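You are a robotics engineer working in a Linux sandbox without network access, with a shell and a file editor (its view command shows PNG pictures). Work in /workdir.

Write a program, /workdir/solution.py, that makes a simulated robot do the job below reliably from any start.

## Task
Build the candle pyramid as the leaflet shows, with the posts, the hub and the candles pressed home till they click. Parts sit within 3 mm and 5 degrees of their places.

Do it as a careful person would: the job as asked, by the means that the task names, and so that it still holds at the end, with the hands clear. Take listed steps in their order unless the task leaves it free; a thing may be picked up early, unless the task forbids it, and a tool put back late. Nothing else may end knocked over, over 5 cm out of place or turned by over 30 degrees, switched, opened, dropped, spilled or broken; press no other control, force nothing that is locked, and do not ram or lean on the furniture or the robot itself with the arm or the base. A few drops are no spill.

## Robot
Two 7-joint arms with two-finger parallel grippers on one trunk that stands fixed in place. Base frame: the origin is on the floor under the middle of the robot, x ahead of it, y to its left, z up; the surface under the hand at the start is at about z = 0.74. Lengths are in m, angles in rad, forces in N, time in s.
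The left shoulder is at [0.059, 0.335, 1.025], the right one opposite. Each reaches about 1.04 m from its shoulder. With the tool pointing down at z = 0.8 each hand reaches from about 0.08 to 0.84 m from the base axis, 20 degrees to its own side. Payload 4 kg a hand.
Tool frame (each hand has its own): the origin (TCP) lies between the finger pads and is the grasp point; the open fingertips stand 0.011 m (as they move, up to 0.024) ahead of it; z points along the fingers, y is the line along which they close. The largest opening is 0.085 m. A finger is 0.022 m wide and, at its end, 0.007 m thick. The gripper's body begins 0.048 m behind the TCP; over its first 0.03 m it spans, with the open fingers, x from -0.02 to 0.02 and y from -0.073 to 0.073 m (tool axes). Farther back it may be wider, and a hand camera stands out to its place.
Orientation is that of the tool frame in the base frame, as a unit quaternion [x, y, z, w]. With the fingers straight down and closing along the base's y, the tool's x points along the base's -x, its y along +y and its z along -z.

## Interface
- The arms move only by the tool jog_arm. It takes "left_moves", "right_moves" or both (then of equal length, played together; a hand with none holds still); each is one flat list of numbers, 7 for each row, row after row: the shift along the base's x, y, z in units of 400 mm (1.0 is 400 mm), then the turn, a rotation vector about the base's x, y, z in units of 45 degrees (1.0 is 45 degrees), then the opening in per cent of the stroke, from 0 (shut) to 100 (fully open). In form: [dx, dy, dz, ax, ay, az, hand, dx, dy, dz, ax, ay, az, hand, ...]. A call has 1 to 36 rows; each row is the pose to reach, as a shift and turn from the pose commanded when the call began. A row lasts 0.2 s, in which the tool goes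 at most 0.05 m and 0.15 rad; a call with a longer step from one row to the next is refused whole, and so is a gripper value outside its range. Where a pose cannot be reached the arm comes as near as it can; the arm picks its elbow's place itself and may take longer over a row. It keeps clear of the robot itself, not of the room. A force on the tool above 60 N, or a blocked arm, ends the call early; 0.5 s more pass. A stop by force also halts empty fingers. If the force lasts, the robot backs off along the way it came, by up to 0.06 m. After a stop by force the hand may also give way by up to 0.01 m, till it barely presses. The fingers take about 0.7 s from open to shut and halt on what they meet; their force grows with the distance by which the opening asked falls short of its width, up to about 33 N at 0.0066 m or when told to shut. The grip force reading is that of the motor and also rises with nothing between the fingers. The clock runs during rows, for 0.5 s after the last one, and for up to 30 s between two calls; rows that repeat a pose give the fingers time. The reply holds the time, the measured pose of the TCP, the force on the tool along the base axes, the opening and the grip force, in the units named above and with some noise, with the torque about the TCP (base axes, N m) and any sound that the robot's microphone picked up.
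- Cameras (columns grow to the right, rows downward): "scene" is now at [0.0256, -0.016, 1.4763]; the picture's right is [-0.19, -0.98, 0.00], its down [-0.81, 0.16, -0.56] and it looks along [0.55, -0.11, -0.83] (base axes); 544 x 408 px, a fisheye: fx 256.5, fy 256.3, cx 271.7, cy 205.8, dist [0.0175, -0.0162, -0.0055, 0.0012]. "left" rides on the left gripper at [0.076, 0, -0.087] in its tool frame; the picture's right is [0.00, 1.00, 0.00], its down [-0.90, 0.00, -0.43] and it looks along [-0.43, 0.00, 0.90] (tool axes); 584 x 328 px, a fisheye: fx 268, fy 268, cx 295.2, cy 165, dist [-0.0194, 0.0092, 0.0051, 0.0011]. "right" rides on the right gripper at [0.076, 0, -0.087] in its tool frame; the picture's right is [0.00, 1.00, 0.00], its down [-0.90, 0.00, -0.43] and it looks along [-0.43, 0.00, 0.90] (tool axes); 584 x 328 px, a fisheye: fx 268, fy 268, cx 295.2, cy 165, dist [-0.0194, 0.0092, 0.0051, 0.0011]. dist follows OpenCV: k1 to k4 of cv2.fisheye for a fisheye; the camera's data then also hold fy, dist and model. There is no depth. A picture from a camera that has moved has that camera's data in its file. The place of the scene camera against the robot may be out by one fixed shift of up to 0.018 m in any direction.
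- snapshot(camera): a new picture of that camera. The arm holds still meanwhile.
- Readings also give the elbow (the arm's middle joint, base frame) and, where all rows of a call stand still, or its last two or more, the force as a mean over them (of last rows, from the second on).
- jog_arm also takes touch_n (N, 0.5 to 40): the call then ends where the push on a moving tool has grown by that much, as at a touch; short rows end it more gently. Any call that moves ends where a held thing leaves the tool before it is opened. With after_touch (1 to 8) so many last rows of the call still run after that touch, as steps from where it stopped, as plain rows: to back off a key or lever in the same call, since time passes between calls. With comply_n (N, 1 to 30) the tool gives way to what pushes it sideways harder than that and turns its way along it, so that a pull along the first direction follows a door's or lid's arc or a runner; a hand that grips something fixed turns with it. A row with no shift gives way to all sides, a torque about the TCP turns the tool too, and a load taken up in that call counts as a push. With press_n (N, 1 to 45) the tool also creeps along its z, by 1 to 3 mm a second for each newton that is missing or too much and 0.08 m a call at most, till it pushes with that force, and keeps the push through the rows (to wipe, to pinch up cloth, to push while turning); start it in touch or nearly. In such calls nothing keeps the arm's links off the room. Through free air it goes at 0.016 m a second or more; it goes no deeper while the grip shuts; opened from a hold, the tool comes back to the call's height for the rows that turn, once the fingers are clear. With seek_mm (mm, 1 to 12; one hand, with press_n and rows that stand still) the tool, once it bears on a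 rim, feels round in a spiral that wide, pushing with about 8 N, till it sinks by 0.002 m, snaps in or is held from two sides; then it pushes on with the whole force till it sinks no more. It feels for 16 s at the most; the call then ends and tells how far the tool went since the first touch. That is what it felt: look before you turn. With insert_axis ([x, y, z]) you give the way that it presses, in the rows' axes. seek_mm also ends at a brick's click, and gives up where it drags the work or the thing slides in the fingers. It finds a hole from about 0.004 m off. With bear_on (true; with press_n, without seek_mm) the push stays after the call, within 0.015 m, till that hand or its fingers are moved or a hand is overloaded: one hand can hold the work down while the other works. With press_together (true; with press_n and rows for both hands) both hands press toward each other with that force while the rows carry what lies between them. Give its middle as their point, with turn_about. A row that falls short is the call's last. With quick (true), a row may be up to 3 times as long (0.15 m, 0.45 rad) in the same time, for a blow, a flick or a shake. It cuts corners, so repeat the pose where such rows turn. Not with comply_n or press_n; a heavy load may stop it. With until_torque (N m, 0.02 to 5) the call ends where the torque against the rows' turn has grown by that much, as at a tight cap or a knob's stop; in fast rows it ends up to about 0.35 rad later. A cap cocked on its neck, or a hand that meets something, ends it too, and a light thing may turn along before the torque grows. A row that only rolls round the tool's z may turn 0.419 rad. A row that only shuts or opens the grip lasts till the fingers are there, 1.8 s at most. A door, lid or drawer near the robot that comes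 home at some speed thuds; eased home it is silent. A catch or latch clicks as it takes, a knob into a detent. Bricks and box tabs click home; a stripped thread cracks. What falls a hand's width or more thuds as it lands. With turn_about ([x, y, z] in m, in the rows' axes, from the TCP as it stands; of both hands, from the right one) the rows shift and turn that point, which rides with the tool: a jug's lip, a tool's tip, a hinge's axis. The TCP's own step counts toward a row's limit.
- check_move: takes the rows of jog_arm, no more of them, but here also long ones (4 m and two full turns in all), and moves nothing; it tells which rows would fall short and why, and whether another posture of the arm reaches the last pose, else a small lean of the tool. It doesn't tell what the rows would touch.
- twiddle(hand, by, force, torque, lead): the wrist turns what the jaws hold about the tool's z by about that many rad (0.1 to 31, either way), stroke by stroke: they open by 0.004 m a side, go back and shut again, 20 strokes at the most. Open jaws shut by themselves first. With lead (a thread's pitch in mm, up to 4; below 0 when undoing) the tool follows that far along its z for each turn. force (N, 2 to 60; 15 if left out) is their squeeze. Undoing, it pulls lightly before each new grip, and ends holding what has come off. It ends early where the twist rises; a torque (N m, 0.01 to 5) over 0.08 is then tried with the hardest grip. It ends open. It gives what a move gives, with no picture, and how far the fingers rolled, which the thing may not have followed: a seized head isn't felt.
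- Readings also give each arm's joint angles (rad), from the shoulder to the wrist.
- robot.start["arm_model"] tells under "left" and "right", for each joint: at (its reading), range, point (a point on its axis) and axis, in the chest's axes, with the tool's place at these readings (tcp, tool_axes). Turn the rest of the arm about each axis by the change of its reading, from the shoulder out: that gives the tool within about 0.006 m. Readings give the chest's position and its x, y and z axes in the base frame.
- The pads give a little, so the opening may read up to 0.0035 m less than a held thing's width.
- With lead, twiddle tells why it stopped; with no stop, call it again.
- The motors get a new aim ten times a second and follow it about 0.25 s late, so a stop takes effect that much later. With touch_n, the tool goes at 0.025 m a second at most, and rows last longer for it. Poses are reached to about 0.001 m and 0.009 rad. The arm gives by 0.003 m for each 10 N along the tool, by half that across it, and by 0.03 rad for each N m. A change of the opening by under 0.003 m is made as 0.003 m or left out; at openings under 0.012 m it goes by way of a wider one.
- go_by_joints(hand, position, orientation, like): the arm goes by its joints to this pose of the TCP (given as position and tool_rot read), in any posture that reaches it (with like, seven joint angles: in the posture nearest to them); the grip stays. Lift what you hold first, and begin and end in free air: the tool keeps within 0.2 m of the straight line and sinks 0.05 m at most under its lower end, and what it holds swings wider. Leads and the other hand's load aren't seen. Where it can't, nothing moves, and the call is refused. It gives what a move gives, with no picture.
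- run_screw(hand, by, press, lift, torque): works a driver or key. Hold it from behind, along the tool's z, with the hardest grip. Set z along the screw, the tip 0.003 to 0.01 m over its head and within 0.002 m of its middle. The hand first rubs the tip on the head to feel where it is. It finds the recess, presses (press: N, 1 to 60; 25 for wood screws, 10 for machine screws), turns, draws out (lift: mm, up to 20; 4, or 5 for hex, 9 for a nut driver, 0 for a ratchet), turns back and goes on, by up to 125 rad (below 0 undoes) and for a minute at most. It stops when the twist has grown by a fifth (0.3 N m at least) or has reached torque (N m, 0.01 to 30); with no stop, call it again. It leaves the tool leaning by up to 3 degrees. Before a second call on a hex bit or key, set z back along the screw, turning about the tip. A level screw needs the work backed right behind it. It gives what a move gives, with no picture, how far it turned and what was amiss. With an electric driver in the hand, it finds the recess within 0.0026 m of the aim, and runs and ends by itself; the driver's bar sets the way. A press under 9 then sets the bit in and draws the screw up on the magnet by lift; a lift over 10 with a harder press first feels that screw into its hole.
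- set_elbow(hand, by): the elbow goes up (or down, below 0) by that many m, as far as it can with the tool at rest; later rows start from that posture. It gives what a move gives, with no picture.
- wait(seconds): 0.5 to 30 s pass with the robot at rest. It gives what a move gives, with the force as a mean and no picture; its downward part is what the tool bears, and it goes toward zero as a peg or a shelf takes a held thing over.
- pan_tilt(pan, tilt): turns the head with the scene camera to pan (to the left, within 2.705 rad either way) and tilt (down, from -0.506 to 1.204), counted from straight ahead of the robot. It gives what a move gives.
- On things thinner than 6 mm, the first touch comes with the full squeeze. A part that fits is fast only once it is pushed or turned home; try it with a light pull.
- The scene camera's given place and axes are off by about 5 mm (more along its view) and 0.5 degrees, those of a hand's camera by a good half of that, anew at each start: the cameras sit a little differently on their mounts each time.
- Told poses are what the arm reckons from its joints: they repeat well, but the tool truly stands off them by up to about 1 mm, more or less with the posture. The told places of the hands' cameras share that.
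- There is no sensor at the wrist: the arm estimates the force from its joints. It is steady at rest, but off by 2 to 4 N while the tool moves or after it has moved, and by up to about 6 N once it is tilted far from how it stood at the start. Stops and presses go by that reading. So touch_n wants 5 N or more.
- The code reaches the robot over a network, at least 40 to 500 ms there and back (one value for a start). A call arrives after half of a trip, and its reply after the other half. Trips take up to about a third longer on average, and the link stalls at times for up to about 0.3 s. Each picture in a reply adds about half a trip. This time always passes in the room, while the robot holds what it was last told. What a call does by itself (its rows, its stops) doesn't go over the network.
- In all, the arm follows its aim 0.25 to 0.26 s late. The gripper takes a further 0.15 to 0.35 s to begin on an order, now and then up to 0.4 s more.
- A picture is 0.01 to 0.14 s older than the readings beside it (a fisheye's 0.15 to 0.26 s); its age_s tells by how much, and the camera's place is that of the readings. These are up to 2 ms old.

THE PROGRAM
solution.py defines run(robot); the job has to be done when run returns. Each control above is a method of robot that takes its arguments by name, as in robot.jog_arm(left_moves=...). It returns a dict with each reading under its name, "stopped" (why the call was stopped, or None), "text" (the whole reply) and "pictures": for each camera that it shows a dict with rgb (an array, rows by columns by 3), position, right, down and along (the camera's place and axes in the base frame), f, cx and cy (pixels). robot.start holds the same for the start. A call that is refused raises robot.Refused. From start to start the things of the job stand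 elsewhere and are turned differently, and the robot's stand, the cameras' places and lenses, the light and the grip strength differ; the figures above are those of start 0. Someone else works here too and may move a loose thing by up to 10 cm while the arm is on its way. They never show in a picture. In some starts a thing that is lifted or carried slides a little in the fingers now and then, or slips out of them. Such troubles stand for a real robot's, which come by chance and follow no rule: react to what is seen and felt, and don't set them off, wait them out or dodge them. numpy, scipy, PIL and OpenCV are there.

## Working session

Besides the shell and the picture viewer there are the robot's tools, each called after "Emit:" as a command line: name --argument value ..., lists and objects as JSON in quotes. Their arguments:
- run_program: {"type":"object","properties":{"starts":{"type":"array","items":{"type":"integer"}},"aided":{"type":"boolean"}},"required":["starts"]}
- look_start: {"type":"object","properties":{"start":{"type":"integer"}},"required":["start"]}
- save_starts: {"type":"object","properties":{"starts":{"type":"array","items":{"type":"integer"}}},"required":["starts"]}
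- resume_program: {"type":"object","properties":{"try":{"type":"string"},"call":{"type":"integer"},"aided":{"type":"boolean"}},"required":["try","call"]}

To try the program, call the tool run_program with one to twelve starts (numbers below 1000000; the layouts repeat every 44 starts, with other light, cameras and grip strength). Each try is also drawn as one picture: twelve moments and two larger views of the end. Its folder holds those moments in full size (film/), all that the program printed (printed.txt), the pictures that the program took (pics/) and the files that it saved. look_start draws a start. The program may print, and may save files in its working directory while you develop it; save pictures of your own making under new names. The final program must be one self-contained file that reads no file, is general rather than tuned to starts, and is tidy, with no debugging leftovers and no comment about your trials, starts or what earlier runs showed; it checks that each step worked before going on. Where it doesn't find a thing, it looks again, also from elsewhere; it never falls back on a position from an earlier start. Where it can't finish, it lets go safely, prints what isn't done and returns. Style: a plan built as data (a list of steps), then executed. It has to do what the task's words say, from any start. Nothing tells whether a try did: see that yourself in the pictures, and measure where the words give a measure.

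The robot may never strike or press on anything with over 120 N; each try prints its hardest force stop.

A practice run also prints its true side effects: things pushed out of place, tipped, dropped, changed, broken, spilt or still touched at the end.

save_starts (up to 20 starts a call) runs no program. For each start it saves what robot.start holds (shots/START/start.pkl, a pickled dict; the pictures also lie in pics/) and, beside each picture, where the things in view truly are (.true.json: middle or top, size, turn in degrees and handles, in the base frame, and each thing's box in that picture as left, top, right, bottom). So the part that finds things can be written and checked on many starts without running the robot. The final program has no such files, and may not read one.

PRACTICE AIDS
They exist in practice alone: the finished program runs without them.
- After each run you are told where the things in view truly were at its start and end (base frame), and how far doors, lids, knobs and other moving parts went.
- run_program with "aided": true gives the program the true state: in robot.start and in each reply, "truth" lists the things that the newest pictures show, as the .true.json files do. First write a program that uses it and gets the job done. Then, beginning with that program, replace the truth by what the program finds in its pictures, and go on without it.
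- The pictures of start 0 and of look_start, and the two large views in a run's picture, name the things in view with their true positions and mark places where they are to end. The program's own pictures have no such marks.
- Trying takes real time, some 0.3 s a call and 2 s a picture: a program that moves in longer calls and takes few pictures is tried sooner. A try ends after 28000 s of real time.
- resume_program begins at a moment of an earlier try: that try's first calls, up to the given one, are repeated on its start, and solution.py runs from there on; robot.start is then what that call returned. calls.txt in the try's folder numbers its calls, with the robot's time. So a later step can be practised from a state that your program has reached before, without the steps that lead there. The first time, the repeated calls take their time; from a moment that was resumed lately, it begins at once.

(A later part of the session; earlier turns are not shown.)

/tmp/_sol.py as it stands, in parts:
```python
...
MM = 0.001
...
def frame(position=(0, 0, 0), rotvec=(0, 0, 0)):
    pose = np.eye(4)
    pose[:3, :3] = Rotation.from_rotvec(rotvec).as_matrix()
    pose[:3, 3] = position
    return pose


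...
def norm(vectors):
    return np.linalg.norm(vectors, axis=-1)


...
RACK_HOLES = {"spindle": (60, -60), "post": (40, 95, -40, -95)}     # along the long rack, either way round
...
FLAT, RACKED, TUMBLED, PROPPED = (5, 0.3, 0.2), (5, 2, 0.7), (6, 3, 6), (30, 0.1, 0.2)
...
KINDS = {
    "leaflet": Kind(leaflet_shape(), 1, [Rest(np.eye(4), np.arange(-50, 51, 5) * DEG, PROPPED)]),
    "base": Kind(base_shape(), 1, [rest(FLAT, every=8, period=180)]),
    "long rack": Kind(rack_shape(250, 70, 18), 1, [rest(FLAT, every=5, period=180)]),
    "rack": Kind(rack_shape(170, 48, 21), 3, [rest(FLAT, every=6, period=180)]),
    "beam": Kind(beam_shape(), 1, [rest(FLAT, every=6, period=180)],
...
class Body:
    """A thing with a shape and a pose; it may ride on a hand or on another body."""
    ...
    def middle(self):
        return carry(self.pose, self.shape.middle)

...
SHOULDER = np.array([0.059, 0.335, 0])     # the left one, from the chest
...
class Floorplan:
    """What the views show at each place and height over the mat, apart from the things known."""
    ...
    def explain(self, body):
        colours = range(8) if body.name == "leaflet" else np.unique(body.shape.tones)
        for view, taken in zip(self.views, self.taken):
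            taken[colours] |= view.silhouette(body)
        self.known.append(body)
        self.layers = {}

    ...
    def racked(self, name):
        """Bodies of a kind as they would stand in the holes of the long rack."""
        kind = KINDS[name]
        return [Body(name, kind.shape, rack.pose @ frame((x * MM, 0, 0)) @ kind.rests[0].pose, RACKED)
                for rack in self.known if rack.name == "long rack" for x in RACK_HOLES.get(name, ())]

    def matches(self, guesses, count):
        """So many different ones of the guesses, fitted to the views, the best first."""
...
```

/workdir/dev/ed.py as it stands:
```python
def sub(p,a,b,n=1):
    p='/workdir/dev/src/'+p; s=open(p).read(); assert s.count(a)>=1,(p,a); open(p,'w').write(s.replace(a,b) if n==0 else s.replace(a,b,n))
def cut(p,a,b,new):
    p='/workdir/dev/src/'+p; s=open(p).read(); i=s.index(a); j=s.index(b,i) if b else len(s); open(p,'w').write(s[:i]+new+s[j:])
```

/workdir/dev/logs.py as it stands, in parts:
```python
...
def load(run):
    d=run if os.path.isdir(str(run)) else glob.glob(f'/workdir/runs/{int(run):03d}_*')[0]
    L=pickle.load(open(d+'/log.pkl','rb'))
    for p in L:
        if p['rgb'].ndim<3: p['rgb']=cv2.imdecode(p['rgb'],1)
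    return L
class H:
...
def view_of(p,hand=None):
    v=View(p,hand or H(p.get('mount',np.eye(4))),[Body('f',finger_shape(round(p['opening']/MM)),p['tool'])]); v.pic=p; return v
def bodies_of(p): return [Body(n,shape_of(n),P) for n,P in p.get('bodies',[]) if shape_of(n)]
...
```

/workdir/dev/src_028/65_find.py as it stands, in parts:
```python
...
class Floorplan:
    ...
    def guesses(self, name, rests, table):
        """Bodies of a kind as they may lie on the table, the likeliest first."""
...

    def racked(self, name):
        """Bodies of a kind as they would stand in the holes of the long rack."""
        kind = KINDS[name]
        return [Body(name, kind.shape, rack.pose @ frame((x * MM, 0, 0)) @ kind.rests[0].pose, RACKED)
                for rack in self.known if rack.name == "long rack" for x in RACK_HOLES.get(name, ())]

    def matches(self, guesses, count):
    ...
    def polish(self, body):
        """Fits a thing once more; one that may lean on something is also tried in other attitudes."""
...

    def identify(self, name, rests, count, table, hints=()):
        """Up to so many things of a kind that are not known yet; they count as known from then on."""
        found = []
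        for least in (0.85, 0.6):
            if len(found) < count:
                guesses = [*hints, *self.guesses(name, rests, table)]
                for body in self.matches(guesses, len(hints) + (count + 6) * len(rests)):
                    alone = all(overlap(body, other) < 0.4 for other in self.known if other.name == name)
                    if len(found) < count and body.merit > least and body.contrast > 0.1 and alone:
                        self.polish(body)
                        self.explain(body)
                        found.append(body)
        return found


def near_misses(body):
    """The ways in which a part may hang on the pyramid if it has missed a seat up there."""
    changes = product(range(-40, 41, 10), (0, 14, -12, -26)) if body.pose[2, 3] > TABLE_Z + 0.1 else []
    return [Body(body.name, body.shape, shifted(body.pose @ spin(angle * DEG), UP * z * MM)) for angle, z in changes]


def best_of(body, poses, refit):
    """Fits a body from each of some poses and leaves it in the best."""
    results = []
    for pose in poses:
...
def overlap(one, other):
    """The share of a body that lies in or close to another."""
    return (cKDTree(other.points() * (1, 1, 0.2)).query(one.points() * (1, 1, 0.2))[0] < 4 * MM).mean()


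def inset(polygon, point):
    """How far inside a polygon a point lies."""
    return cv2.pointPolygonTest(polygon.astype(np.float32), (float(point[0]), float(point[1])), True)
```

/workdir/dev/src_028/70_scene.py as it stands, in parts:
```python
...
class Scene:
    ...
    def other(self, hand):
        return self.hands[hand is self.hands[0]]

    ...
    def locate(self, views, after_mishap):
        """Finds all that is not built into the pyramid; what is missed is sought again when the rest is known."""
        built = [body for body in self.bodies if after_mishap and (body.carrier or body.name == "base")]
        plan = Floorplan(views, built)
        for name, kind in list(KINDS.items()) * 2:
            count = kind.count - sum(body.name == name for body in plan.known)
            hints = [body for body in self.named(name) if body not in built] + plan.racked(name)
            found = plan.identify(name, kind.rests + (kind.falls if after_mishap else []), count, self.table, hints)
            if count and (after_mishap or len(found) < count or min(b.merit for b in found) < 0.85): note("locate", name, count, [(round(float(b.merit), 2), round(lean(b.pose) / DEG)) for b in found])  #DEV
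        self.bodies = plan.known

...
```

View /workdir/v/a.png

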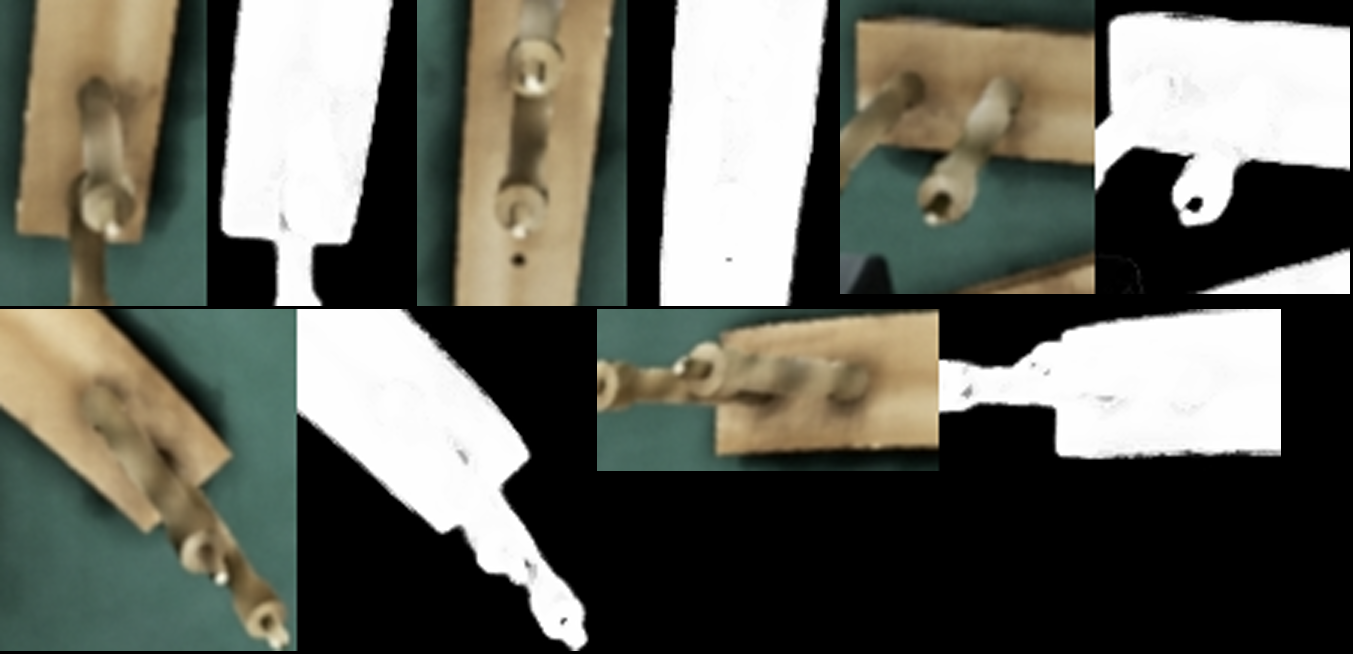

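```bash
cd /workdir/dev; ls surveys; ls -d ../runs/*/log.pkl | wc -l; ls ../runs/*/log.pkl; df -h /workdir | tail -1; grep -n "RACK_HOLES" src/*; grep -n "\.table" src/*
```

```text
15.pkl
17.pkl
20.pkl
22.pkl
23.pkl
24.pkl
25.pkl
26.pkl
27.pkl
28.pkl
32.pkl
57
../runs/005_start0/log.pkl
../runs/006_start0/log.pkl
../runs/007_start0/log.pkl
../runs/008_start0/log.pkl
../runs/009_start0/log.pkl
../runs/010_start0/log.pkl
../runs/011_start0/log.pkl
../runs/013_start0/log.pkl
../runs/013_start1/log.pkl
../runs/013_start11/log.pkl
../runs/013_start14/log.pkl
../runs/013_start15/log.pkl
../runs/013_start16/log.pkl
../runs/013_start17/log.pkl
../runs/013_start18/log.pkl
../runs/013_start19/log.pkl
../runs/013_start3/log.pkl
../runs/013_start4/log.pkl
../runs/013_start5/log.pkl
../runs/014_start0/log.pkl
../runs/014_start4/log.pkl
../runs/017_start16/log.pkl
../runs/024_start15/log.pkl
../runs/024_start20/log.pkl
../runs/024_start27/log.pkl
../runs/025_start15/log.pkl
../runs/025_start17/log.pkl
../runs/025_start25/log.pkl
../runs/025_start27/log.pkl
../runs/026_start15/log.pkl
../runs/026_start22/log.pkl
../runs/026_start23/log.pkl
../runs/026_start24/log.pkl
../runs/026_start26/log.pkl
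../runs/026_start27/log.pkl
../runs/026_start28/log.pkl
../runs/026_start32/log.pkl
../runs/027_start2/log.pkl
../runs/027_start26/log.pkl
../runs/027_start27/log.pkl
../runs/027_start29/log.pkl
../runs/027_start30/log.pkl
../runs/027_start31/log.pkl
../runs/027_start32/log.pkl
../runs/027_start33/log.pkl
../runs/028_start10/log.pkl
../runs/028_start12/log.pkl
../runs/028_start13/log.pkl
../runs/028_start14/log.pkl
../runs/028_start16/log.pkl
../runs/028_start27/log.pkl
../runs/028_start31/log.pkl
../runs/028_start33/log.pkl
../runs/028_start6/log.pkl
../runs/028_start7/log.pkl
../runs/028_start8/log.pkl
../runs/028_start9/log.pkl
/dev/vda        252G  7.1G   75G   9% /
src/25_parts.py:6:RACK_HOLES = {"spindle": (60, -60), "post": (40, 95, -40, -95)}     # along the long rack, either way round
src/65_find.py:96:                for rack in self.known if rack.name == "long rack" for x in RACK_HOLES.get(name, ())]
src/70_scene.py:24:        self.table = None
src/70_scene.py:154:            self.table = plan.table()
src/70_scene.py:155:            rough = plan.matches(plan.guesses("base", KINDS["base"].rests, self.table), 4)
src/70_scene.py:175:            found = plan.identify(name, kind.rests + (kind.falls if after_mishap else []), count, self.table, hints)
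src/75_grips.py:197:    cv2.fillConvexPoly(free, ((scene.table - MAT_AREA[0]) / CELL).astype(np.int32)[:, ::-1], 1)
src/75_grips.py:265:        brink = np.mean([max(0.015 - inset(scene.table, point + stroke), 0) for point in points[::20]])
```

```bash
cd /workdir/dev; cat > mksurv.py <<'E'
import pickle,sys,os,glob,re
for f in sorted(glob.glob('../runs/*/log.pkl')):
    run,st=re.match(r'../runs/(\d+)_start(\d+)',f).groups()
    if int(run)<int(sys.argv[1]): continue
    L=pickle.load(open(f,'rb'))[:25]
    if len(L)>=24: pickle.dump(L,open(f'surveys/{st}.pkl','wb'))
E
python3 mksurv.py 13; ls surveys | tr '\n' ' '
cat > t73.py <<'E'
from logs import *
for f in sorted(glob.glob('surveys/*.pkl')):
    L=pickle.load(open(f,'rb'))[:24]
    for p in L:
        if p['rgb'].ndim<3: p['rgb']=cv2.imdecode(p['rgb'],1)
    try: hs={s:H([p for p in L[16:24] if p['hand']==s][0]['mount']) for s in ('left','right')}
    except Exception as e: print(f,e); continue
    V=[view_of(p,hs[p['hand']]) for p in L[:16]]
    plan=Floorplan(V)
    B=bodies_of(L[16])
    for b in B:
        if b.name in ('leaflet','base','long rack','rack','beam','hub'): plan.explain(b)
    out=[]
    for n in ('spindle','post'):
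        G=plan.racked(n)
        out+=[n,[(round(float(b.support),2),round(float(b.contrast),2)) for b in plan.matches(G,10)]]
        for b in B:
            if b.name==n: plan.explain(b)
    far=max(norm(np.abs(t['centre'][:2])-SHOULDER[:2]) for t in L[0]['truth']) if L[0]['truth'] else 0
    print(f,*out,[b.middle[:2].round(2).tolist() for b in B if b.name=='leaflet'],round(far,2),flush=True)
E
python3 t73.py
```

```text
0.pkl 1.pkl 10.pkl 11.pkl 12.pkl 13.pkl 14.pkl 15.pkl 16.pkl 17.pkl 18.pkl 19.pkl 2.pkl 20.pkl 22.pkl 23.pkl 24.pkl 25.pkl 26.pkl 27.pkl 28.pkl 29.pkl 3.pkl 30.pkl 31.pkl 32.pkl 33.pkl 4.pkl 5.pkl 6.pkl 7.pkl 8.pkl 9.pkl surveys/0.pkl spindle [(0.33, 0.01), (0.26, 0.0)] post [(0.73, 0.27), (0.74, 0.2), (0.28, 0.0), (0.28, 0.0)] [[0.85, -0.19]] 0.73
surveys/1.pkl list index out of range
surveys/10.pkl spindle [(0.29, 0.0), (0.24, 0.0)] post [(0.68, 0.3), (0.73, 0.18), (0.31, 0.0), (0.16, 0.0)] [[0.87, -0.12]] 0.68
surveys/11.pkl list index out of range
surveys/12.pkl spindle [(0.59, 0.21), (0.38, 0.01)] post [(0.71, 0.35), (0.7, 0.24), (0.4, 0.0), (0.36, 0.0)] [[0.88, 0.05]] 0.66
surveys/13.pkl spindle [(0.34, 0.01), (0.18, 0.0)] post [(0.72, 0.39), (0.71, 0.09), (0.21, 0.0), (0.18, 0.0)] [[0.81, -0.02]] 0.61
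surveys/14.pkl spindle [(0.65, 0.28), (0.29, 0.0)] post [(0.86, 0.54), (0.8, 0.53), (0.49, 0.0), (0.35, 0.0)] [[1.0, -0.08]] 0.79
surveys/15.pkl spindle [(0.29, 0.01), (0.21, 0.0)] post [(0.73, 0.42), (0.7, 0.42), (0.16, 0.0), (0.12, 0.0)] [[1.0, -0.1]] 0.89
surveys/16.pkl spindle [(0.62, 0.23), (0.3, 0.01)] post [(0.7, 0.34), (0.68, 0.23), (0.43, 0.0), (0.39, 0.0)] [[0.83, 0.07]] 0.67
surveys/17.pkl spindle [(0.31, 0.01), (0.23, 0.0)] post [(0.83, 0.39), (0.73, 0.26), (0.24, 0.0), (0.17, 0.0)] [[0.95, -0.1]] 0.84
surveys/18.pkl list index out of range
surveys/19.pkl list index out of range
surveys/2.pkl spindle [(0.62, 0.25), (0.35, 0.01)] post [(0.77, 0.36), (0.73, 0.26), (0.41, 0.0), (0.37, 0.0)] [[0.9, 0.01]] 0.72
surveys/20.pkl spindle [(0.31, 0.02), (0.32, 0.01)] post [(0.78, 0.41), (0.74, 0.36), (0.41, 0.0), (0.33, 0.0)] [[0.94, 0.08]] 0.75
surveys/22.pkl spindle [(0.64, 0.27), (0.39, 0.01)] post [(0.8, 0.43), (0.77, 0.26), (0.43, 0.0), (0.37, 0.0)] [[0.87, 0.05]] 0.61
surveys/23.pkl spindle [(0.33, 0.01), (0.17, 0.0)] post [(0.73, 0.29), (0.71, 0.14), (0.22, 0.0), (0.19, 0.0)] [[0.82, -0.07]] 0.61
surveys/24.pkl spindle [(0.64, 0.26), (0.38, 0.01)] post [(0.75, 0.32), (0.73, 0.24), (0.43, 0.0), (0.36, 0.0)] [[0.85, -0.2]] 0.61
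surveys/25.pkl spindle [(0.28, 0.01), (0.19, 0.0)] post [(0.78, 0.48), (0.76, 0.4), (0.19, 0.0), (0.18, 0.0)] [[0.94, -0.01]] 0.73
surveys/26.pkl spindle [(0.64, 0.26), (0.4, 0.01)] post [(0.76, 0.23), (0.68, 0.21), (0.5, 0.0), (0.41, 0.0)] [[0.81, -0.11]] 0.57
surveys/27.pkl spindle [(0.63, 0.27), (0.28, 0.0)] post [(0.76, 0.47), (0.7, 0.44), (0.34, 0.0), (0.2, 0.0)] [[1.02, -0.08]] 0.75
surveys/28.pkl spindle [(0.35, 0.01), (0.24, 0.0)] post [(0.76, 0.28), (0.74, 0.17), (0.27, 0.0), (0.26, 0.01)] [[0.87, -0.11]] 0.68
surveys/29.pkl spindle [(0.63, 0.28), (0.31, 0.01)] post [(0.79, 0.31), (0.74, 0.35), (0.36, 0.0), (0.25, 0.0)] [[0.86, -0.1]] 0.64
surveys/3.pkl list index out of range
surveys/30.pkl spindle [(0.34, 0.01), (0.31, 0.0)] post [(0.77, 0.27), (0.71, 0.24), (0.27, 0.0), (0.21, 0.0)] [[0.86, -0.15]] 0.64
surveys/31.pkl spindle [(0.65, 0.26), (0.33, 0.01)] post [(0.74, 0.27), (0.75, 0.26), (0.41, 0.0), (0.41, 0.0)] [[0.87, -0.06]] 0.71
surveys/32.pkl spindle [(0.61, 0.25), (0.25, 0.0)] post [(0.74, 0.4), (0.73, 0.4), (0.36, 0.0), (0.26, 0.0)] [[0.96, -0.13]] 0.78
surveys/33.pkl spindle [(0.64, 0.25), (0.3, 0.01)] post [(0.76, 0.39), (0.76, 0.37), (0.44, 0.0), (0.39, 0.0)] [[0.87, -0.04]] 0.62
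surveys/4.pkl spindle [(0.28, 0.0), (0.22, 0.0)] post [(0.72, 0.36), (0.68, 0.26), (0.23, 0.0), (0.21, 0.0)] [[0.85, -0.09]] 0.71
surveys/5.pkl list index out of range
surveys/6.pkl spindle [(0.31, 0.01), (0.22, 0.0)] post [(0.69, 0.38), (0.76, 0.18), (0.25, 0.0), (0.22, 0.0)] [[0.83, 0.01]] 0.63
surveys/7.pkl spindle [(0.35, 0.01), (0.32, 0.01)] post [(0.68, 0.24), (0.7, 0.17), (0.32, 0.0), (0.3, 0.0)] [[0.79, -0.22]] 0.6
surveys/8.pkl spindle [(0.58, 0.23), (0.24, 0.0)] post [(0.71, 0.3), (0.71, 0.28), (0.38, 0.0), (0.29, 0.0)] [[0.89, -0.23]] 0.66
surveys/9.pkl spindle [(0.65, 0.27), (0.3, 0.01)] post [(0.78, 0.37), (0.73, 0.39), (0.34, 0.0), (0.31, 0.0)] [[0.96, -0.01]] 0.77
```

```bash
cd /workdir/dev; cat ed.py; python3 - <<'E'
from ed import *
sub('65_find.py','''    def racked(self, name):
        """Bodies of a kind as they would stand in the holes of the long rack."""
        kind = KINDS[name]
        return [Body(name, kind.shape, rack.pose @ frame((x * MM, 0, 0)) @ kind.rests[0].pose, RACKED)
                for rack in self.known if rack.name == "long rack" for x in RACK_HOLES.get(name, ())]
''','''    def racked(self, name, table):
        """Bodies of a kind as they would stand in the holes of the long rack."""
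        kind = KINDS[name]
        bodies = [Body(name, kind.shape, rack.pose @ frame((x * MM, 0, 0)) @ kind.rests[0].pose, RACKED)
                  for rack in self.known if rack.name == "long rack" for x in RACK_HOLES.get(name, ())]
        return [body for body in bodies if inset(table, body.middle) > -0.02]
''')
cut('65_find.py','    def identify(','def near_misses','''    def identify(self, name, rests, count, table, hints=()):
        """Up to so many things of a kind that are not known yet; they count as known from then on.

        The long rack is tried first.  What stands in it needs no contrast, since it is of the same wood.
        """
        found = []

        def accept(guesses, tries, least_merit, least_contrast):
            for body in self.matches(guesses, tries):
                alone = all(overlap(body, other) < 0.4 for other in self.known if other.name == name)
                if len(found) < count and body.merit > least_merit and body.contrast >= least_contrast and alone:
                    self.polish(body)
                    self.explain(body)
                    found.append(body)

        if count:
            accept(self.racked(name, table), 4, 0.68, 0)
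        for least in (0.85, 0.6):
            if len(found) < count:
                accept([*hints, *self.guesses(name, rests, table)], len(hints) + (count + 6) * len(rests), least, 0.1)
        return found


''')
sub('70_scene.py',''' if body not in built] + plan.racked(name)''',''' if body not in built]''')
E
sed -n 150,185p src/65_find.py; python3 - <<'E'
import pickle,numpy as np
for s in (15,17,14):
    L=pickle.load(open(f'/workdir/dev/surveys/{s}.pkl','rb'))
    print(sorted([(round(float(np.linalg.norm(np.abs(t['centre'][:2])-np.array([.059,.335]))),2),t['name']) for t in L[0]['truth']])[-4:])
E
```

```text
def sub(p,a,b,n=1):
    p='/workdir/dev/src/'+p; s=open(p).read(); assert s.count(a)>=1,(p,a); open(p,'w').write(s.replace(a,b) if n==0 else s.replace(a,b,n))
def cut(p,a,b,new):
    p='/workdir/dev/src/'+p; s=open(p).read(); i=s.index(a); j=s.index(b,i) if b else len(s); open(p,'w').write(s[:i]+new+s[j:])
            best_of(body, [shifted(body.pose @ tip, rise) for rise, tip in tips], lambda: self.settle(body, views))
            if abs(body.merit - before) < 0.03:
                break
        body.pose = shifted(body.pose, UP * max(TABLE_Z - body.points()[:, 2].min(), 0))

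    def identify(self, name, rests, count, table, hints=()):
        """Up to so many things of a kind that are not known yet; they count as known from then on.

        The long rack is tried first.  What stands in it needs no contrast, since it is of the same wood.
        """
        found = []

        def accept(guesses, tries, least_merit, least_contrast):
            for body in self.matches(guesses, tries):
                alone = all(overlap(body, other) < 0.4 for other in self.known if other.name == name)
                if len(found) < count and body.merit > least_merit and body.contrast >= least_contrast and alone:
                    self.polish(body)
                    self.explain(body)
                    found.append(body)

        if count:
            accept(self.racked(name, table), 4, 0.68, 0)
        for least in (0.85, 0.6):
            if len(found) < count:
                accept([*hints, *self.guesses(name, rests, table)], len(hints) + (count + 6) * len(rests), least, 0.1)
        return found


def near_misses(body):
    """The ways in which a part may hang on the pyramid if it has missed a seat up there."""
    changes = product(range(-40, 41, 10), (0, 14, -12, -26)) if body.pose[2, 3] > TABLE_Z + 0.1 else []
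    return [Body(body.name, body.shape, shifted(body.pose @ spin(angle * DEG), UP * z * MM)) for angle, z in changes]


def best_of(body, poses, refit):
    """Fits a body from each of some poses and leaves it in the best."""
[(0.71, 'pyramid base'), (0.75, 'wooden vane'), (0.76, 'wooden vane'), (0.89, 'stage spindle')]
[(0.67, 'wooden vane'), (0.73, 'wooden vane'), (0.74, 'stage spindle'), (0.84, 'fir tree')]
[(0.71, 'turned post'), (0.75, 'stage spindle'), (0.75, 'wooden vane'), (0.79, 'wooden vane')]
```

```bash
cd /workdir/dev; cat src/80_work.py
```

```text
# ---------------------------------------------------------------- handling

HOVER = 20 * MM         # a part waits this far over the mouth of its seat
# How far a thing that is in place may be off: sideways, in height (both mm), in tilt and in heading (degrees).
FOOTING = {"base": (1.5, 0.2, 0.05, 1), "spindle": (0.5, 0.5, 0.15, 5), "hub": (1.5, 1, 0.7, 8),
           "post": (0.5, 0.3, 0.5, 0.1)}
ROCKING = (0.5, 0.5, 1.5, 5)
# The parts that turn, and the angle after which they look the same.
ROTORS = {"spindle": 120 * DEG, "hub": 60 * DEG}
BEAM_PLAY = 3.5 * DEG       # the base lags so far behind a hand that turns it by the beam
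SPINDLE_LEAN = 3.3 * DEG    # till the beam holds it
ROD_SHOULDER = 39 * MM      # where the beam, so far over its seat, comes to the thick part of the spindle's rod


def spiral(count, radius):
    """Level offsets that cover a disc evenly, from its middle outward."""
    numbers = np.arange(1, count + 1)
    return list(level(polar(radius * np.sqrt(numbers / count), 2.4 * numbers), 0))


def close_on(scene, move):
    """Goes in from the stand-off and shuts the fingers on the part."""
    hand, goal = move.hand, move.part.pose @ move.grasp
    hand.glide(backed(goal, 0.04))
    hand.play(line(hand.pose, goal, 0.005) + [goal] * 2, touch_n=9)
    if gap(hand.pose, goal)[0] < 4 * MM:
        hand.set_grip(0)
        note("closed", move.part.name, hand.opening * 1000, "of", move.width * 1000)  #DEV
        if max(move.width - 4 * MM, 0.5 * MM) < hand.opening < move.width + 1.5 * MM:
            return
    let_go(scene, hand, move.opening)
    raise Trouble(f"the fingers missed the {move.part.name}")


def let_go(scene, hand, opening):
    """Opens the fingers and draws them back."""
    if hand.load:
        hand.load.ride_on(None)
    hand.load = None
    hand.set_grip(opening)
    room = scene.room(hand)
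    ways = [backed(hand.pose, 0.04), backed(hand.pose, 0.025), shifted(hand.pose, UP * 0.04)]
    away = max(ways, key=lambda pose: min(room.leeway(hand, pose), 3 * MM) - (not hand.reaches(pose)))
    hand.play(line(hand.pose, away, 0.015) + [away] * 2)


def take(scene, move):
    """Picks a part up, after a last look whether it is still there."""
    hand, part, before = move.hand, move.part, move.part.pose
    scene.use(hand)
    hand.grip = move.opening
    scene.travel(hand, backed(before @ move.grasp))
    fit({part: freedom(frame(part.middle), 0.5, 0.2, 0.2, 0.5)}, [hand.look()], scene.bodies, (5, 3, 2))
    report("pre", part, before); dev_truth(part)  #DEV
    if part.seen > 20 and (part.support < 0.5 or gap(before, part.pose)[0] > 3 * MM):
        raise Trouble(f"the {part.name} is not where it was")
    close_on(scene, move)
    error = inverse(hand.pose) @ part.pose @ move.grasp
    part.ride_on(hand)
    part.local = frame(error[:3, 3] * (1, 0, 1), turn_between(np.eye(4), error) * (0, 1, 0)) @ inverse(move.grasp)
    hand.load = part
    hand.glide(shifted(hand.pose, UP * LIFT), 0.01)


def fit_load(scene, hand, views, play, changes=((0, 0),)):
    """Fits what a hand holds, which can slide and swing between the pads; changes are such starts (mm, degrees)."""
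    part, pads = hand.load, hand.pose @ frame(UP * 0.016)
    deviations = np.array([play * MM, 0.4 * MM, play * MM, 0.4 * DEG, 1.3 * play * DEG, 0.5 * DEG])
    poses = [shifted(pads @ spin(swing * DEG, 1) @ inverse(pads) @ part.pose, -UP * slide * MM) for slide, swing in changes]
    best_of(part, poses, lambda: fit({part: (pads, deviations)}, views, scene.bodies, (4 * play, 3, 2)))


def look_at_load(scene, hand, doubtful=False):
    """A view past what a hand holds, which is measured in it.

    The hand's own camera hardly tells a slide from a swing, so where the part
    may have moved in the fingers the other hand looks at it too.
    """
    view, part = hand.look(), hand.load
    before = part.pose  #DEV
    fit_load(scene, hand, [view], 1.5)
    report("held", part, before)  #DEV
    steady = copy.copy(part)
    fit_load(scene, hand, [view], 1.5, product((0, 4, 9), (0, 6, -6, 14, -14)))
    doubtful |= part.merit > steady.merit + 0.12 or steady.support < 0.45
    if doubtful: report("DOUBT", part, steady.pose)  #DEV
    vars(part).update(vars(steady))
    if doubtful:
        with suppress(Trouble):
            views = scene.pictures(scene.other(hand), part, 2, 0.22, earlier=[view])
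            fit_load(scene, hand, views, 3, product((0, 7, 14), (0, 8, -8, 16, -16, 28, -28)))
            fit_load(scene, hand, [view], 0.8)
            report("SECOND", part, steady.pose)  #DEV
        scene.use(hand)
    dev_truth(part)  #DEV
    view.carried.append(Body("load", part.shape, part.pose))
    return view


def is_loose(scene, body):
    """Whether this is the spindle while no beam holds it."""
    return body.name == "spindle" and not any(beam.carrier for beam in scene.named("beam"))


def remeasure(scene, bodies, views, reaches=(10, 5, 3, 2)):
    """Fits things that are in place."""
    before = [body.pose for body in bodies]  #DEV
    freedoms = {body: freedom(body.pose, *(ROCKING if is_loose(scene, body) else FOOTING[body.name])) for body in bodies}
    fit(freedoms, views, scene.without(views[0].hand.load), reaches)
    if "best_of" not in [f.function for f in __import__("inspect").stack(0)]: [report("host", body, pose) for body, pose in zip(bodies, before)]  #DEV


def riders_turn(scene, rotor, riders, views):
    """How far a rotor has turned, going by the parts on it."""
    found = []
    for angle in sorted(wrap(ROUND), key=abs):
        ghosts = [Body(rider.name, rider.shape, swung(rotor, angle) @ rider.pose) for rider in riders]
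        fit({ghost: freedom(rotor.pose, 1, 1, 0.5, 5) for ghost in ghosts}, views, scene.without(*riders), (10, 5, 3, 2))
        turns = [wrap(turn_between(rider.pose, ghost.pose)[2] - angle) for rider, ghost in zip(riders, ghosts)
                 if ghost.seen > 30 and ghost.merit > 0.85]
        found.append((len(turns), angle + np.median(turns or [0])))
        if turns and len(turns) == sum(ghost.seen > 30 for ghost in ghosts):
            break
    if len(found) > 1: note("RIDERS", rotor.name, len(riders), [(n, round(a / DEG)) for n, a in found if n])  #DEV
    return max(found, key=lambda option: option[0])[1]


def track(scene, rotor, views):
    """Measures a rotor, which may have turned, or rocked to another side."""
    before, period = rotor.pose, ROTORS[rotor.name]
    riders = [body for body in scene.bodies if body.carrier is rotor and body.name not in ROTORS]
    refit = partial(remeasure, scene, [rotor], views)
    if is_loose(scene, rotor):
        upright = placed(spin(heading(before)), before[:3, 3])
        best_of(rotor, [before] + [upright @ frame(rotvec=(*polar(SPINDLE_LEAN, way), 0)) for way in ROUND[::3]], refit)
    angles = [riders_turn(scene, rotor, riders, views)] if riders else np.arange(-period / 2, period / 2, 10 * DEG)
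    best_of(rotor, [rotor.pose @ spin(angle) for angle in angles], refit)
    report("track", rotor, before)  #DEV


def turn(scene, move, rotor, angle):
    """Turns the base, or the spindle together with the hub."""
    hand = move.hand
    scene.use(hand)
    hand.grip = move.opening
    scene.travel(hand, backed(move.part.pose @ move.grasp))
    remeasure(scene, [rotor], [hand.look()], (5, 3, 2))
    close_on(scene, move)
    start = move.part.pose @ move.grasp
    try:
        hand.follow([swung(rotor, part) @ start for part in np.linspace(0, angle, int(abs(angle) / 0.06) + 2)])
    finally:
        turned = turn_between(start, hand.pose)[2]
        axle = scene.base if rotor is scene.base else scene.named("spindle")[0]
        axle.pose = axle.pose @ spin(turned)
        scene.base_turn += turned * (rotor is scene.base)
        let_go(scene, hand, move.opening)
    if rotor is scene.base:
        before = heading(rotor.pose)
        review(scene)
        scene.base_turn += wrap(heading(rotor.pose) - before)
    else:
        track(scene, rotor, scene.pictures(hand, rotor, 2))


def lay_down(scene, move):
    """Lays what a hand holds on the mat, or back where it came from."""
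    hand, part = move.hand, move.part
    scene.travel(hand, shifted(move.goal @ inverse(part.local), UP * LIFT))
    look_at_load(scene, hand, was_righted(move))
    end = shifted(move.goal @ inverse(part.local), -UP * MM)
    hand.glide(shifted(end, UP * 8 * MM), 0.01)
    hand.play(line(hand.pose, end, 0.002) + [end] * 2, touch_n=6)
    let_go(scene, hand, move.width + RELEASE)
    part.lost = True


def was_righted(move):
    """Whether a move stands up a round part that had fallen; the slanting grip for that is a loose one."""
    return move.part.name in WAISTS and lean(move.origin) > lean(move.goal) + 15 * DEG


def give_up(scene, move):
    """Frees a hand of its load after a mishap."""
    hand, part = move.hand, move.part
    with suppress(Trouble):
        hand.set_grip(0)
        if hand.opening > move.width / 2:
            lay_down(scene, move._replace(goal=move.origin))
    if hand.load:
        hand.set_grip(0)
        if hand.opening > move.width / 2:
            hand.play(line(hand.pose, shifted(hand.pose, -UP * 0.25), 0.008), touch_n=6)
        part.pose = shifted(part.pose, UP * (TABLE_Z - part.points()[:, 2].min()))
        let_go(scene, hand, move.opening)
        scene.seek(part, hand, *WIDE_LOOK)


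def press_down(hand, forces, depth):
    """Pushes harder and harder till it clicks or till depth() shows that the fingers slide."""
    clicks = hand.clicks
    for force in forces:
        hand.play([hand.pose] * 5, press_n=force, insert_axis=[0, 0, -1])
        note("press", force, depth() * 1000, hand.clicks - clicks)  #DEV
        if hand.clicks > clicks or depth() < -4 * MM:
            break
    hand.play([hand.pose] * 5, press_n=3, insert_axis=[0, 0, -1])


def feel_down(scene, hand, touch, depth):
    """Comes down with shut fingers to a pose or up to a depth under it.  Tells whether they met something."""
    scene.use(hand)
    hand.set_grip(0)
    scene.travel(hand, shifted(touch, UP * HOVER))
    below = shifted(touch, -UP * depth)
    return bool(hand.play(line(hand.pose, below, 0.002) + [below] * 2, touch_n=6)["stopped"])


def press_on_top(scene, part):
    """Presses a part home with the tips of the shut fingers."""
    room = Room(scene.without(part), TABLE_Z)
    top = carry(part.pose, UP * part.shape.skin[:, 2].max())
    tips = [(abs(pitch) / 5, placed(tool_down(yaw, pitch * DEG), top) @ frame((0, -3 * MM, -TIP_CLOSED)))
            for yaw, pitch in product(ROUND, (0, 6, -6, 12, -12, 20))]
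    options = [(cost + hand.effort(pose, shifted(pose, UP * HOVER)), (hand, pose))
               for hand in scene.hands for cost, pose in tips]
    best = cheapest(options, lambda option: room.crowding(option[1], 0))[1]
    if best is None:
        raise Trouble(f"no hand gets at the top of the {part.name}")
    hand, touch = best
    clicks = hand.clicks
    touched = feel_down(scene, hand, touch, 5 * MM)
    if touched and hand.clicks == clicks:
        press_down(hand, (20, 28, 36, 45), lambda: hand.pose[2, 3] - touch[2, 3] + 2 * MM)
    part.clicked = hand.clicks > clicks or (touched and abs(hand.pose[2, 3] - touch[2, 3]) < 4 * MM)
    hand.play(line(hand.pose, shifted(touch, UP * HOVER), 0.015))
    if not part.clicked:
        part.lost = True
        raise Trouble(f"the {part.name} did not click")


def drag(scene, part):
    """Draws a part that no grip fits toward the open, under the tips of the shut fingers."""
    best = best_drag(scene, part)
    part.lost = True
    if best is None:
        raise Trouble(f"no hand gets at the {part.name}")
    hand, touch, stroke = best
    note("DRAG", part.name, hand.side, show(touch), stroke * 1000)  #DEV
    scene.dragged.append(touch[:3, 3])
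    if feel_down(scene, hand, touch, (12 if part.name == "vane" else 6) * MM):
        end = shifted(hand.pose, stroke)
        hand.play([hand.pose] * 3 + line(hand.pose, end, 0.002) + [end] * 2, press_n=4, insert_axis=[0, 0, -1])
        part.pose = shifted(part.pose, stroke / 2)
    hand.glide(shifted(hand.pose, UP * LIFT), 0.008)


def sits_on(pose, seat, name):
    """Whether a part at a pose sits in a seat; one that is still to be pressed home stands a little proud."""
    distance, angle = gap(pose, seat)
    if HOLDS[name].spins is ROUND or name == "beam":
        angle = lean(inverse(seat) @ pose)
    return distance < 4.5 * MM and angle < 7 * DEG


def is_seated(scene, part, views):
    """Whether the views show a part where it is meant to be, or do not show that place."""
    seen = Body(part.name, part.shape, part.pose)
    fit({seen: freedom(part.pose, 2, 3, 3, 3)}, views, scene.without(part), (8, 5, 3, 2))
    report("CHECK", seen, part.pose); dev_truth(part)  #DEV
    return seen.seen < 30 or (seen.merit > 0.75 and sits_on(seen.pose, part.pose, part.name))


def looks_seated(scene, hand, part):
    """Looks from near by whether a part sits where it should."""
    views = scene.pictures(hand, part, 2)
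    for rotor in (part.carrier, part):
        if rotor.name in ROTORS:
            track(scene, rotor, views)
    return is_seated(scene, part, views)


def unseat(scene, part):
    """A part is not in its seat after all; nor then is what rides on it."""
    for body in [part] + [body for body in scene.bodies if body.rides_on(part)]:
        body.ride_on(None)
        body.lost, body.slack = True, TUMBLED


def view_pyramid(scene):
    """Views of the pyramid from all round; it is sought if it has been moved."""
    base = scene.base
    for radius in (0.15, 0.3, None):
        hand, before = scene.nearer(base), heading(base.pose)
        views = scene.pictures(hand, base, 4, 0.28, base.middle + UP * 0.08)
        poses = [base.pose @ spin(angle * DEG) for angle in sorted(range(-24, 25, 6), key=abs)]
        best_of(base, poses, partial(remeasure, scene, [base], views))
        note("base", show(base.pose), base.support)  #DEV
        if base.support > (0.5 if radius == 0.15 else 0.3):
            return views
        if radius:
            scene.seek(base, hand, 0.35, radius)
            base.pose = base.pose @ spin(np.pi * (abs(wrap(heading(base.pose) - before)) > np.pi / 2))
    raise Trouble("the base is not to be seen")


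def review(scene):
    """Measures the pyramid anew and finds the parts that have left their seats."""
    views = view_pyramid(scene)
    for part in [part for name in HOLDS for part in scene.named(name)]:
        if part.carrier and part.name in ROTORS:
            track(scene, part, views)
        if part.carrier and not (is_seated(scene, part, views) or any(looks_seated(scene, h, part) for h in scene.hands)):
            note("UNSEATED", part.name)  #DEV
            unseat(scene, part)


class Fitting:
    """Brings the part that a hand holds into its seat."""

    def __init__(self, scene, step, move):
        self.scene, self.step, self.move = scene, step, move
        self.hand, self.part, self.host = move.hand, move.part, scene.named(step.host)[0]
        self.local = inverse(self.host.pose) @ move.goal
        self.guides = [self.host]
        self.nudge = NO_OFFSET      # how far beside the seat the part is tried

    def seat(self):
        return self.host.pose @ self.local

    def over(self, height):
        """The part's pose on its way in, so high over its seat."""
        return shifted(self.seat() @ frame(UP * height), self.nudge)

    def tool(self, height):
        return self.over(height) @ inverse(self.part.local)

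    def height(self):
        return (inverse(self.seat()) @ self.part.pose)[2, 3]

    def reconsider(self):
        """Picks seat and heading anew if the part now sits so in the fingers that the hand has no room."""
        hand, hover, room = self.hand, self.step.entry + HOVER, Room(self.scene.without(self.part), TABLE_Z)
        distance, angle = gap(self.part.local, inverse(self.move.grasp))
        if distance < 3 * MM and angle < 3 * DEG:
            return
        for goals in ([self.seat()], goals_of(self.scene, self.step)):
            poses = [goal @ inverse(self.part.local) for goal in goals]
            pose = best_setting(room, hand, poses, self.move.width, hover)[1]
            if pose is not None:
                self.local = inverse(self.host.pose) @ pose @ self.part.local
                return self.scene.travel(hand, self.tool(hover))
        raise Trouble(f"the {self.part.name} has slid too far in the fingers")

    def aim(self, doubtful):
        """Measures the seat and the part anew and ends just over the mouth."""
        scene, hand, entry = self.scene, self.hand, self.step.entry
        room, views = scene.room(hand), []
        high = self.tool(entry + HOVER)
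        sides = [high @ frame((0, side * self.step.aside, 0)) for side in (1, -1) if self.step.aside]
        for pose in [pose for pose in sides if hand.can_follow([pose]) and room.leeway(hand, pose) > 8 * MM] or [high]:
            hand.glide(pose)
            views.append(look_at_load(scene, hand, doubtful and not views))
        remeasure(scene, self.guides, views)
        if self.host.support < 0.3 and self.host.seen > 30:
            raise Trouble(f"the {self.host.name} is not where it was")
        self.reconsider()
        hand.glide(self.tool(entry + HOVER))
        hand.glide(self.tool(entry + 7 * MM))
        remeasure(scene, self.guides, views + [look_at_load(scene, hand)], (5, 3, 2))

    def way(self, start, end, step):
        """Tool poses from one height over the seat to another."""
        return [self.tool(height) for height in np.linspace(start, end, min(int(abs(end - start) / step) + 1, 36))]

    def lower(self, height):
        """Goes down from a height till the part touches."""
        hand = self.hand
        for _ in range(2):
            hand.glide(self.tool(height))
        hand.play(self.way(height, -7 * MM, 2 * MM), touch_n=6)
        note("TOUCH", self.part.name, tuple((self.nudge[:2] * 1000).round(1).tolist()), diff(self.seat(), self.part.pose))  #DEV
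        if hand.opening < self.move.width / 2:
            raise Trouble(f"the {self.part.name} has left the fingers")

    def insert(self):
        """Tries the seat, and then places around it, till the part goes in."""
        entry = self.step.entry
        for attempt, nudge in enumerate([NO_OFFSET] * 3 + spiral(4, 1.5 * MM) + spiral(8, 3.5 * MM)[1:]):
            self.nudge = nudge
            self.aim(doubtful=attempt == 2 or (attempt == 0 and was_righted(self.move)))
            self.lower(entry + 4 * MM)
            if self.height() < min(max(entry / 2, entry - 6 * MM), 10 * MM):
                return
            self.hand.follow(self.way(self.height() + 2 * MM, entry + HOVER, 4 * MM))
        raise Trouble(f"the {self.part.name} does not go into its seat")

    def run(self):
        scene, hand, part = self.scene, self.hand, self.part
        scene.travel(hand, self.tool(self.step.entry + HOVER))
        clicks = hand.clicks
        self.insert()
        if self.step.clicks and hand.clicks == clicks:
            press_down(hand, (12, 17, 22, 27), self.height)
        part.pose = self.seat()
        let_go(scene, hand, self.move.width + RELEASE)
        part.clicked = hand.clicks > clicks
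        part.ride_on(self.host)
        self.check()

    def check(self):
        scene, part = self.scene, self.part
        if not any(looks_seated(scene, self.hand, part) for _ in range(2)) or part.clicked != self.step.clicks:
            note("UNSEATED", part.name)  #DEV
            unseat(scene, part)


class Threading(Fitting):
    """The beam goes over the tip of the leaning spindle, draws it upright, and then goes onto the posts."""

    def __init__(self, scene, step, move):
        super().__init__(scene, step, move)
        self.spindle, self.posts = scene.named("spindle")[0], scene.named("post")
        self.guides += [self.spindle] + self.posts
        self.sockets = [post.local for post in self.posts]
        self.beside = NO_OFFSET     # how far beside the rod the beam is tried

    def seat(self):
        one, other = (carry(post.pose, UP * 0.155) for post in self.posts)
        pose = super().seat()
        along = np.arctan2(other[1] - one[1], other[0] - one[0])
        return placed(spin(wrap(along - heading(pose), np.pi)) @ pose, (*(one + other)[:2] / 2, pose[2, 3]))

    def over(self, height):
        pose = super().over(height)
        rod = carry(self.spindle.pose, UP * min(pose[2, 3] + 6 * MM - self.spindle.pose[2, 3], 0.2))
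        aside = (rod - self.seat()[:3, 3]) * (1, 1, 0) + self.beside
        return shifted(pose, aside * np.interp(height, (22 * MM, 34 * MM), (0, 1)))

    def forget_posts(self):
        """The posts stand fast, so what was measured of them holds for one attempt only."""
        for post, socket in zip(self.posts, self.sockets):
            post.local = socket

    def aim(self, doubtful):
        self.forget_posts()
        super().aim(doubtful)

    def insert(self):
        try:
            super().insert()
        finally:
            self.forget_posts()

    def lower(self, height):
        """Where the beam catches on the shoulder of the rod, it is lifted a little and tried close by."""
        for beside in [NO_OFFSET] + spiral(14, 2.3 * MM)[1:] + [NO_OFFSET]:
            self.beside = beside
            super().lower(height)
            height = self.height() + 4 * MM
            if abs(self.height() - ROD_SHOULDER) > 4.5 * MM:
                break
            self.hand.glide(self.tool(height))

    def check(self):
        self.spindle.pose = placed(spin(heading(self.spindle.pose)), self.spindle.pose[:3, 3])
        super().check()
```

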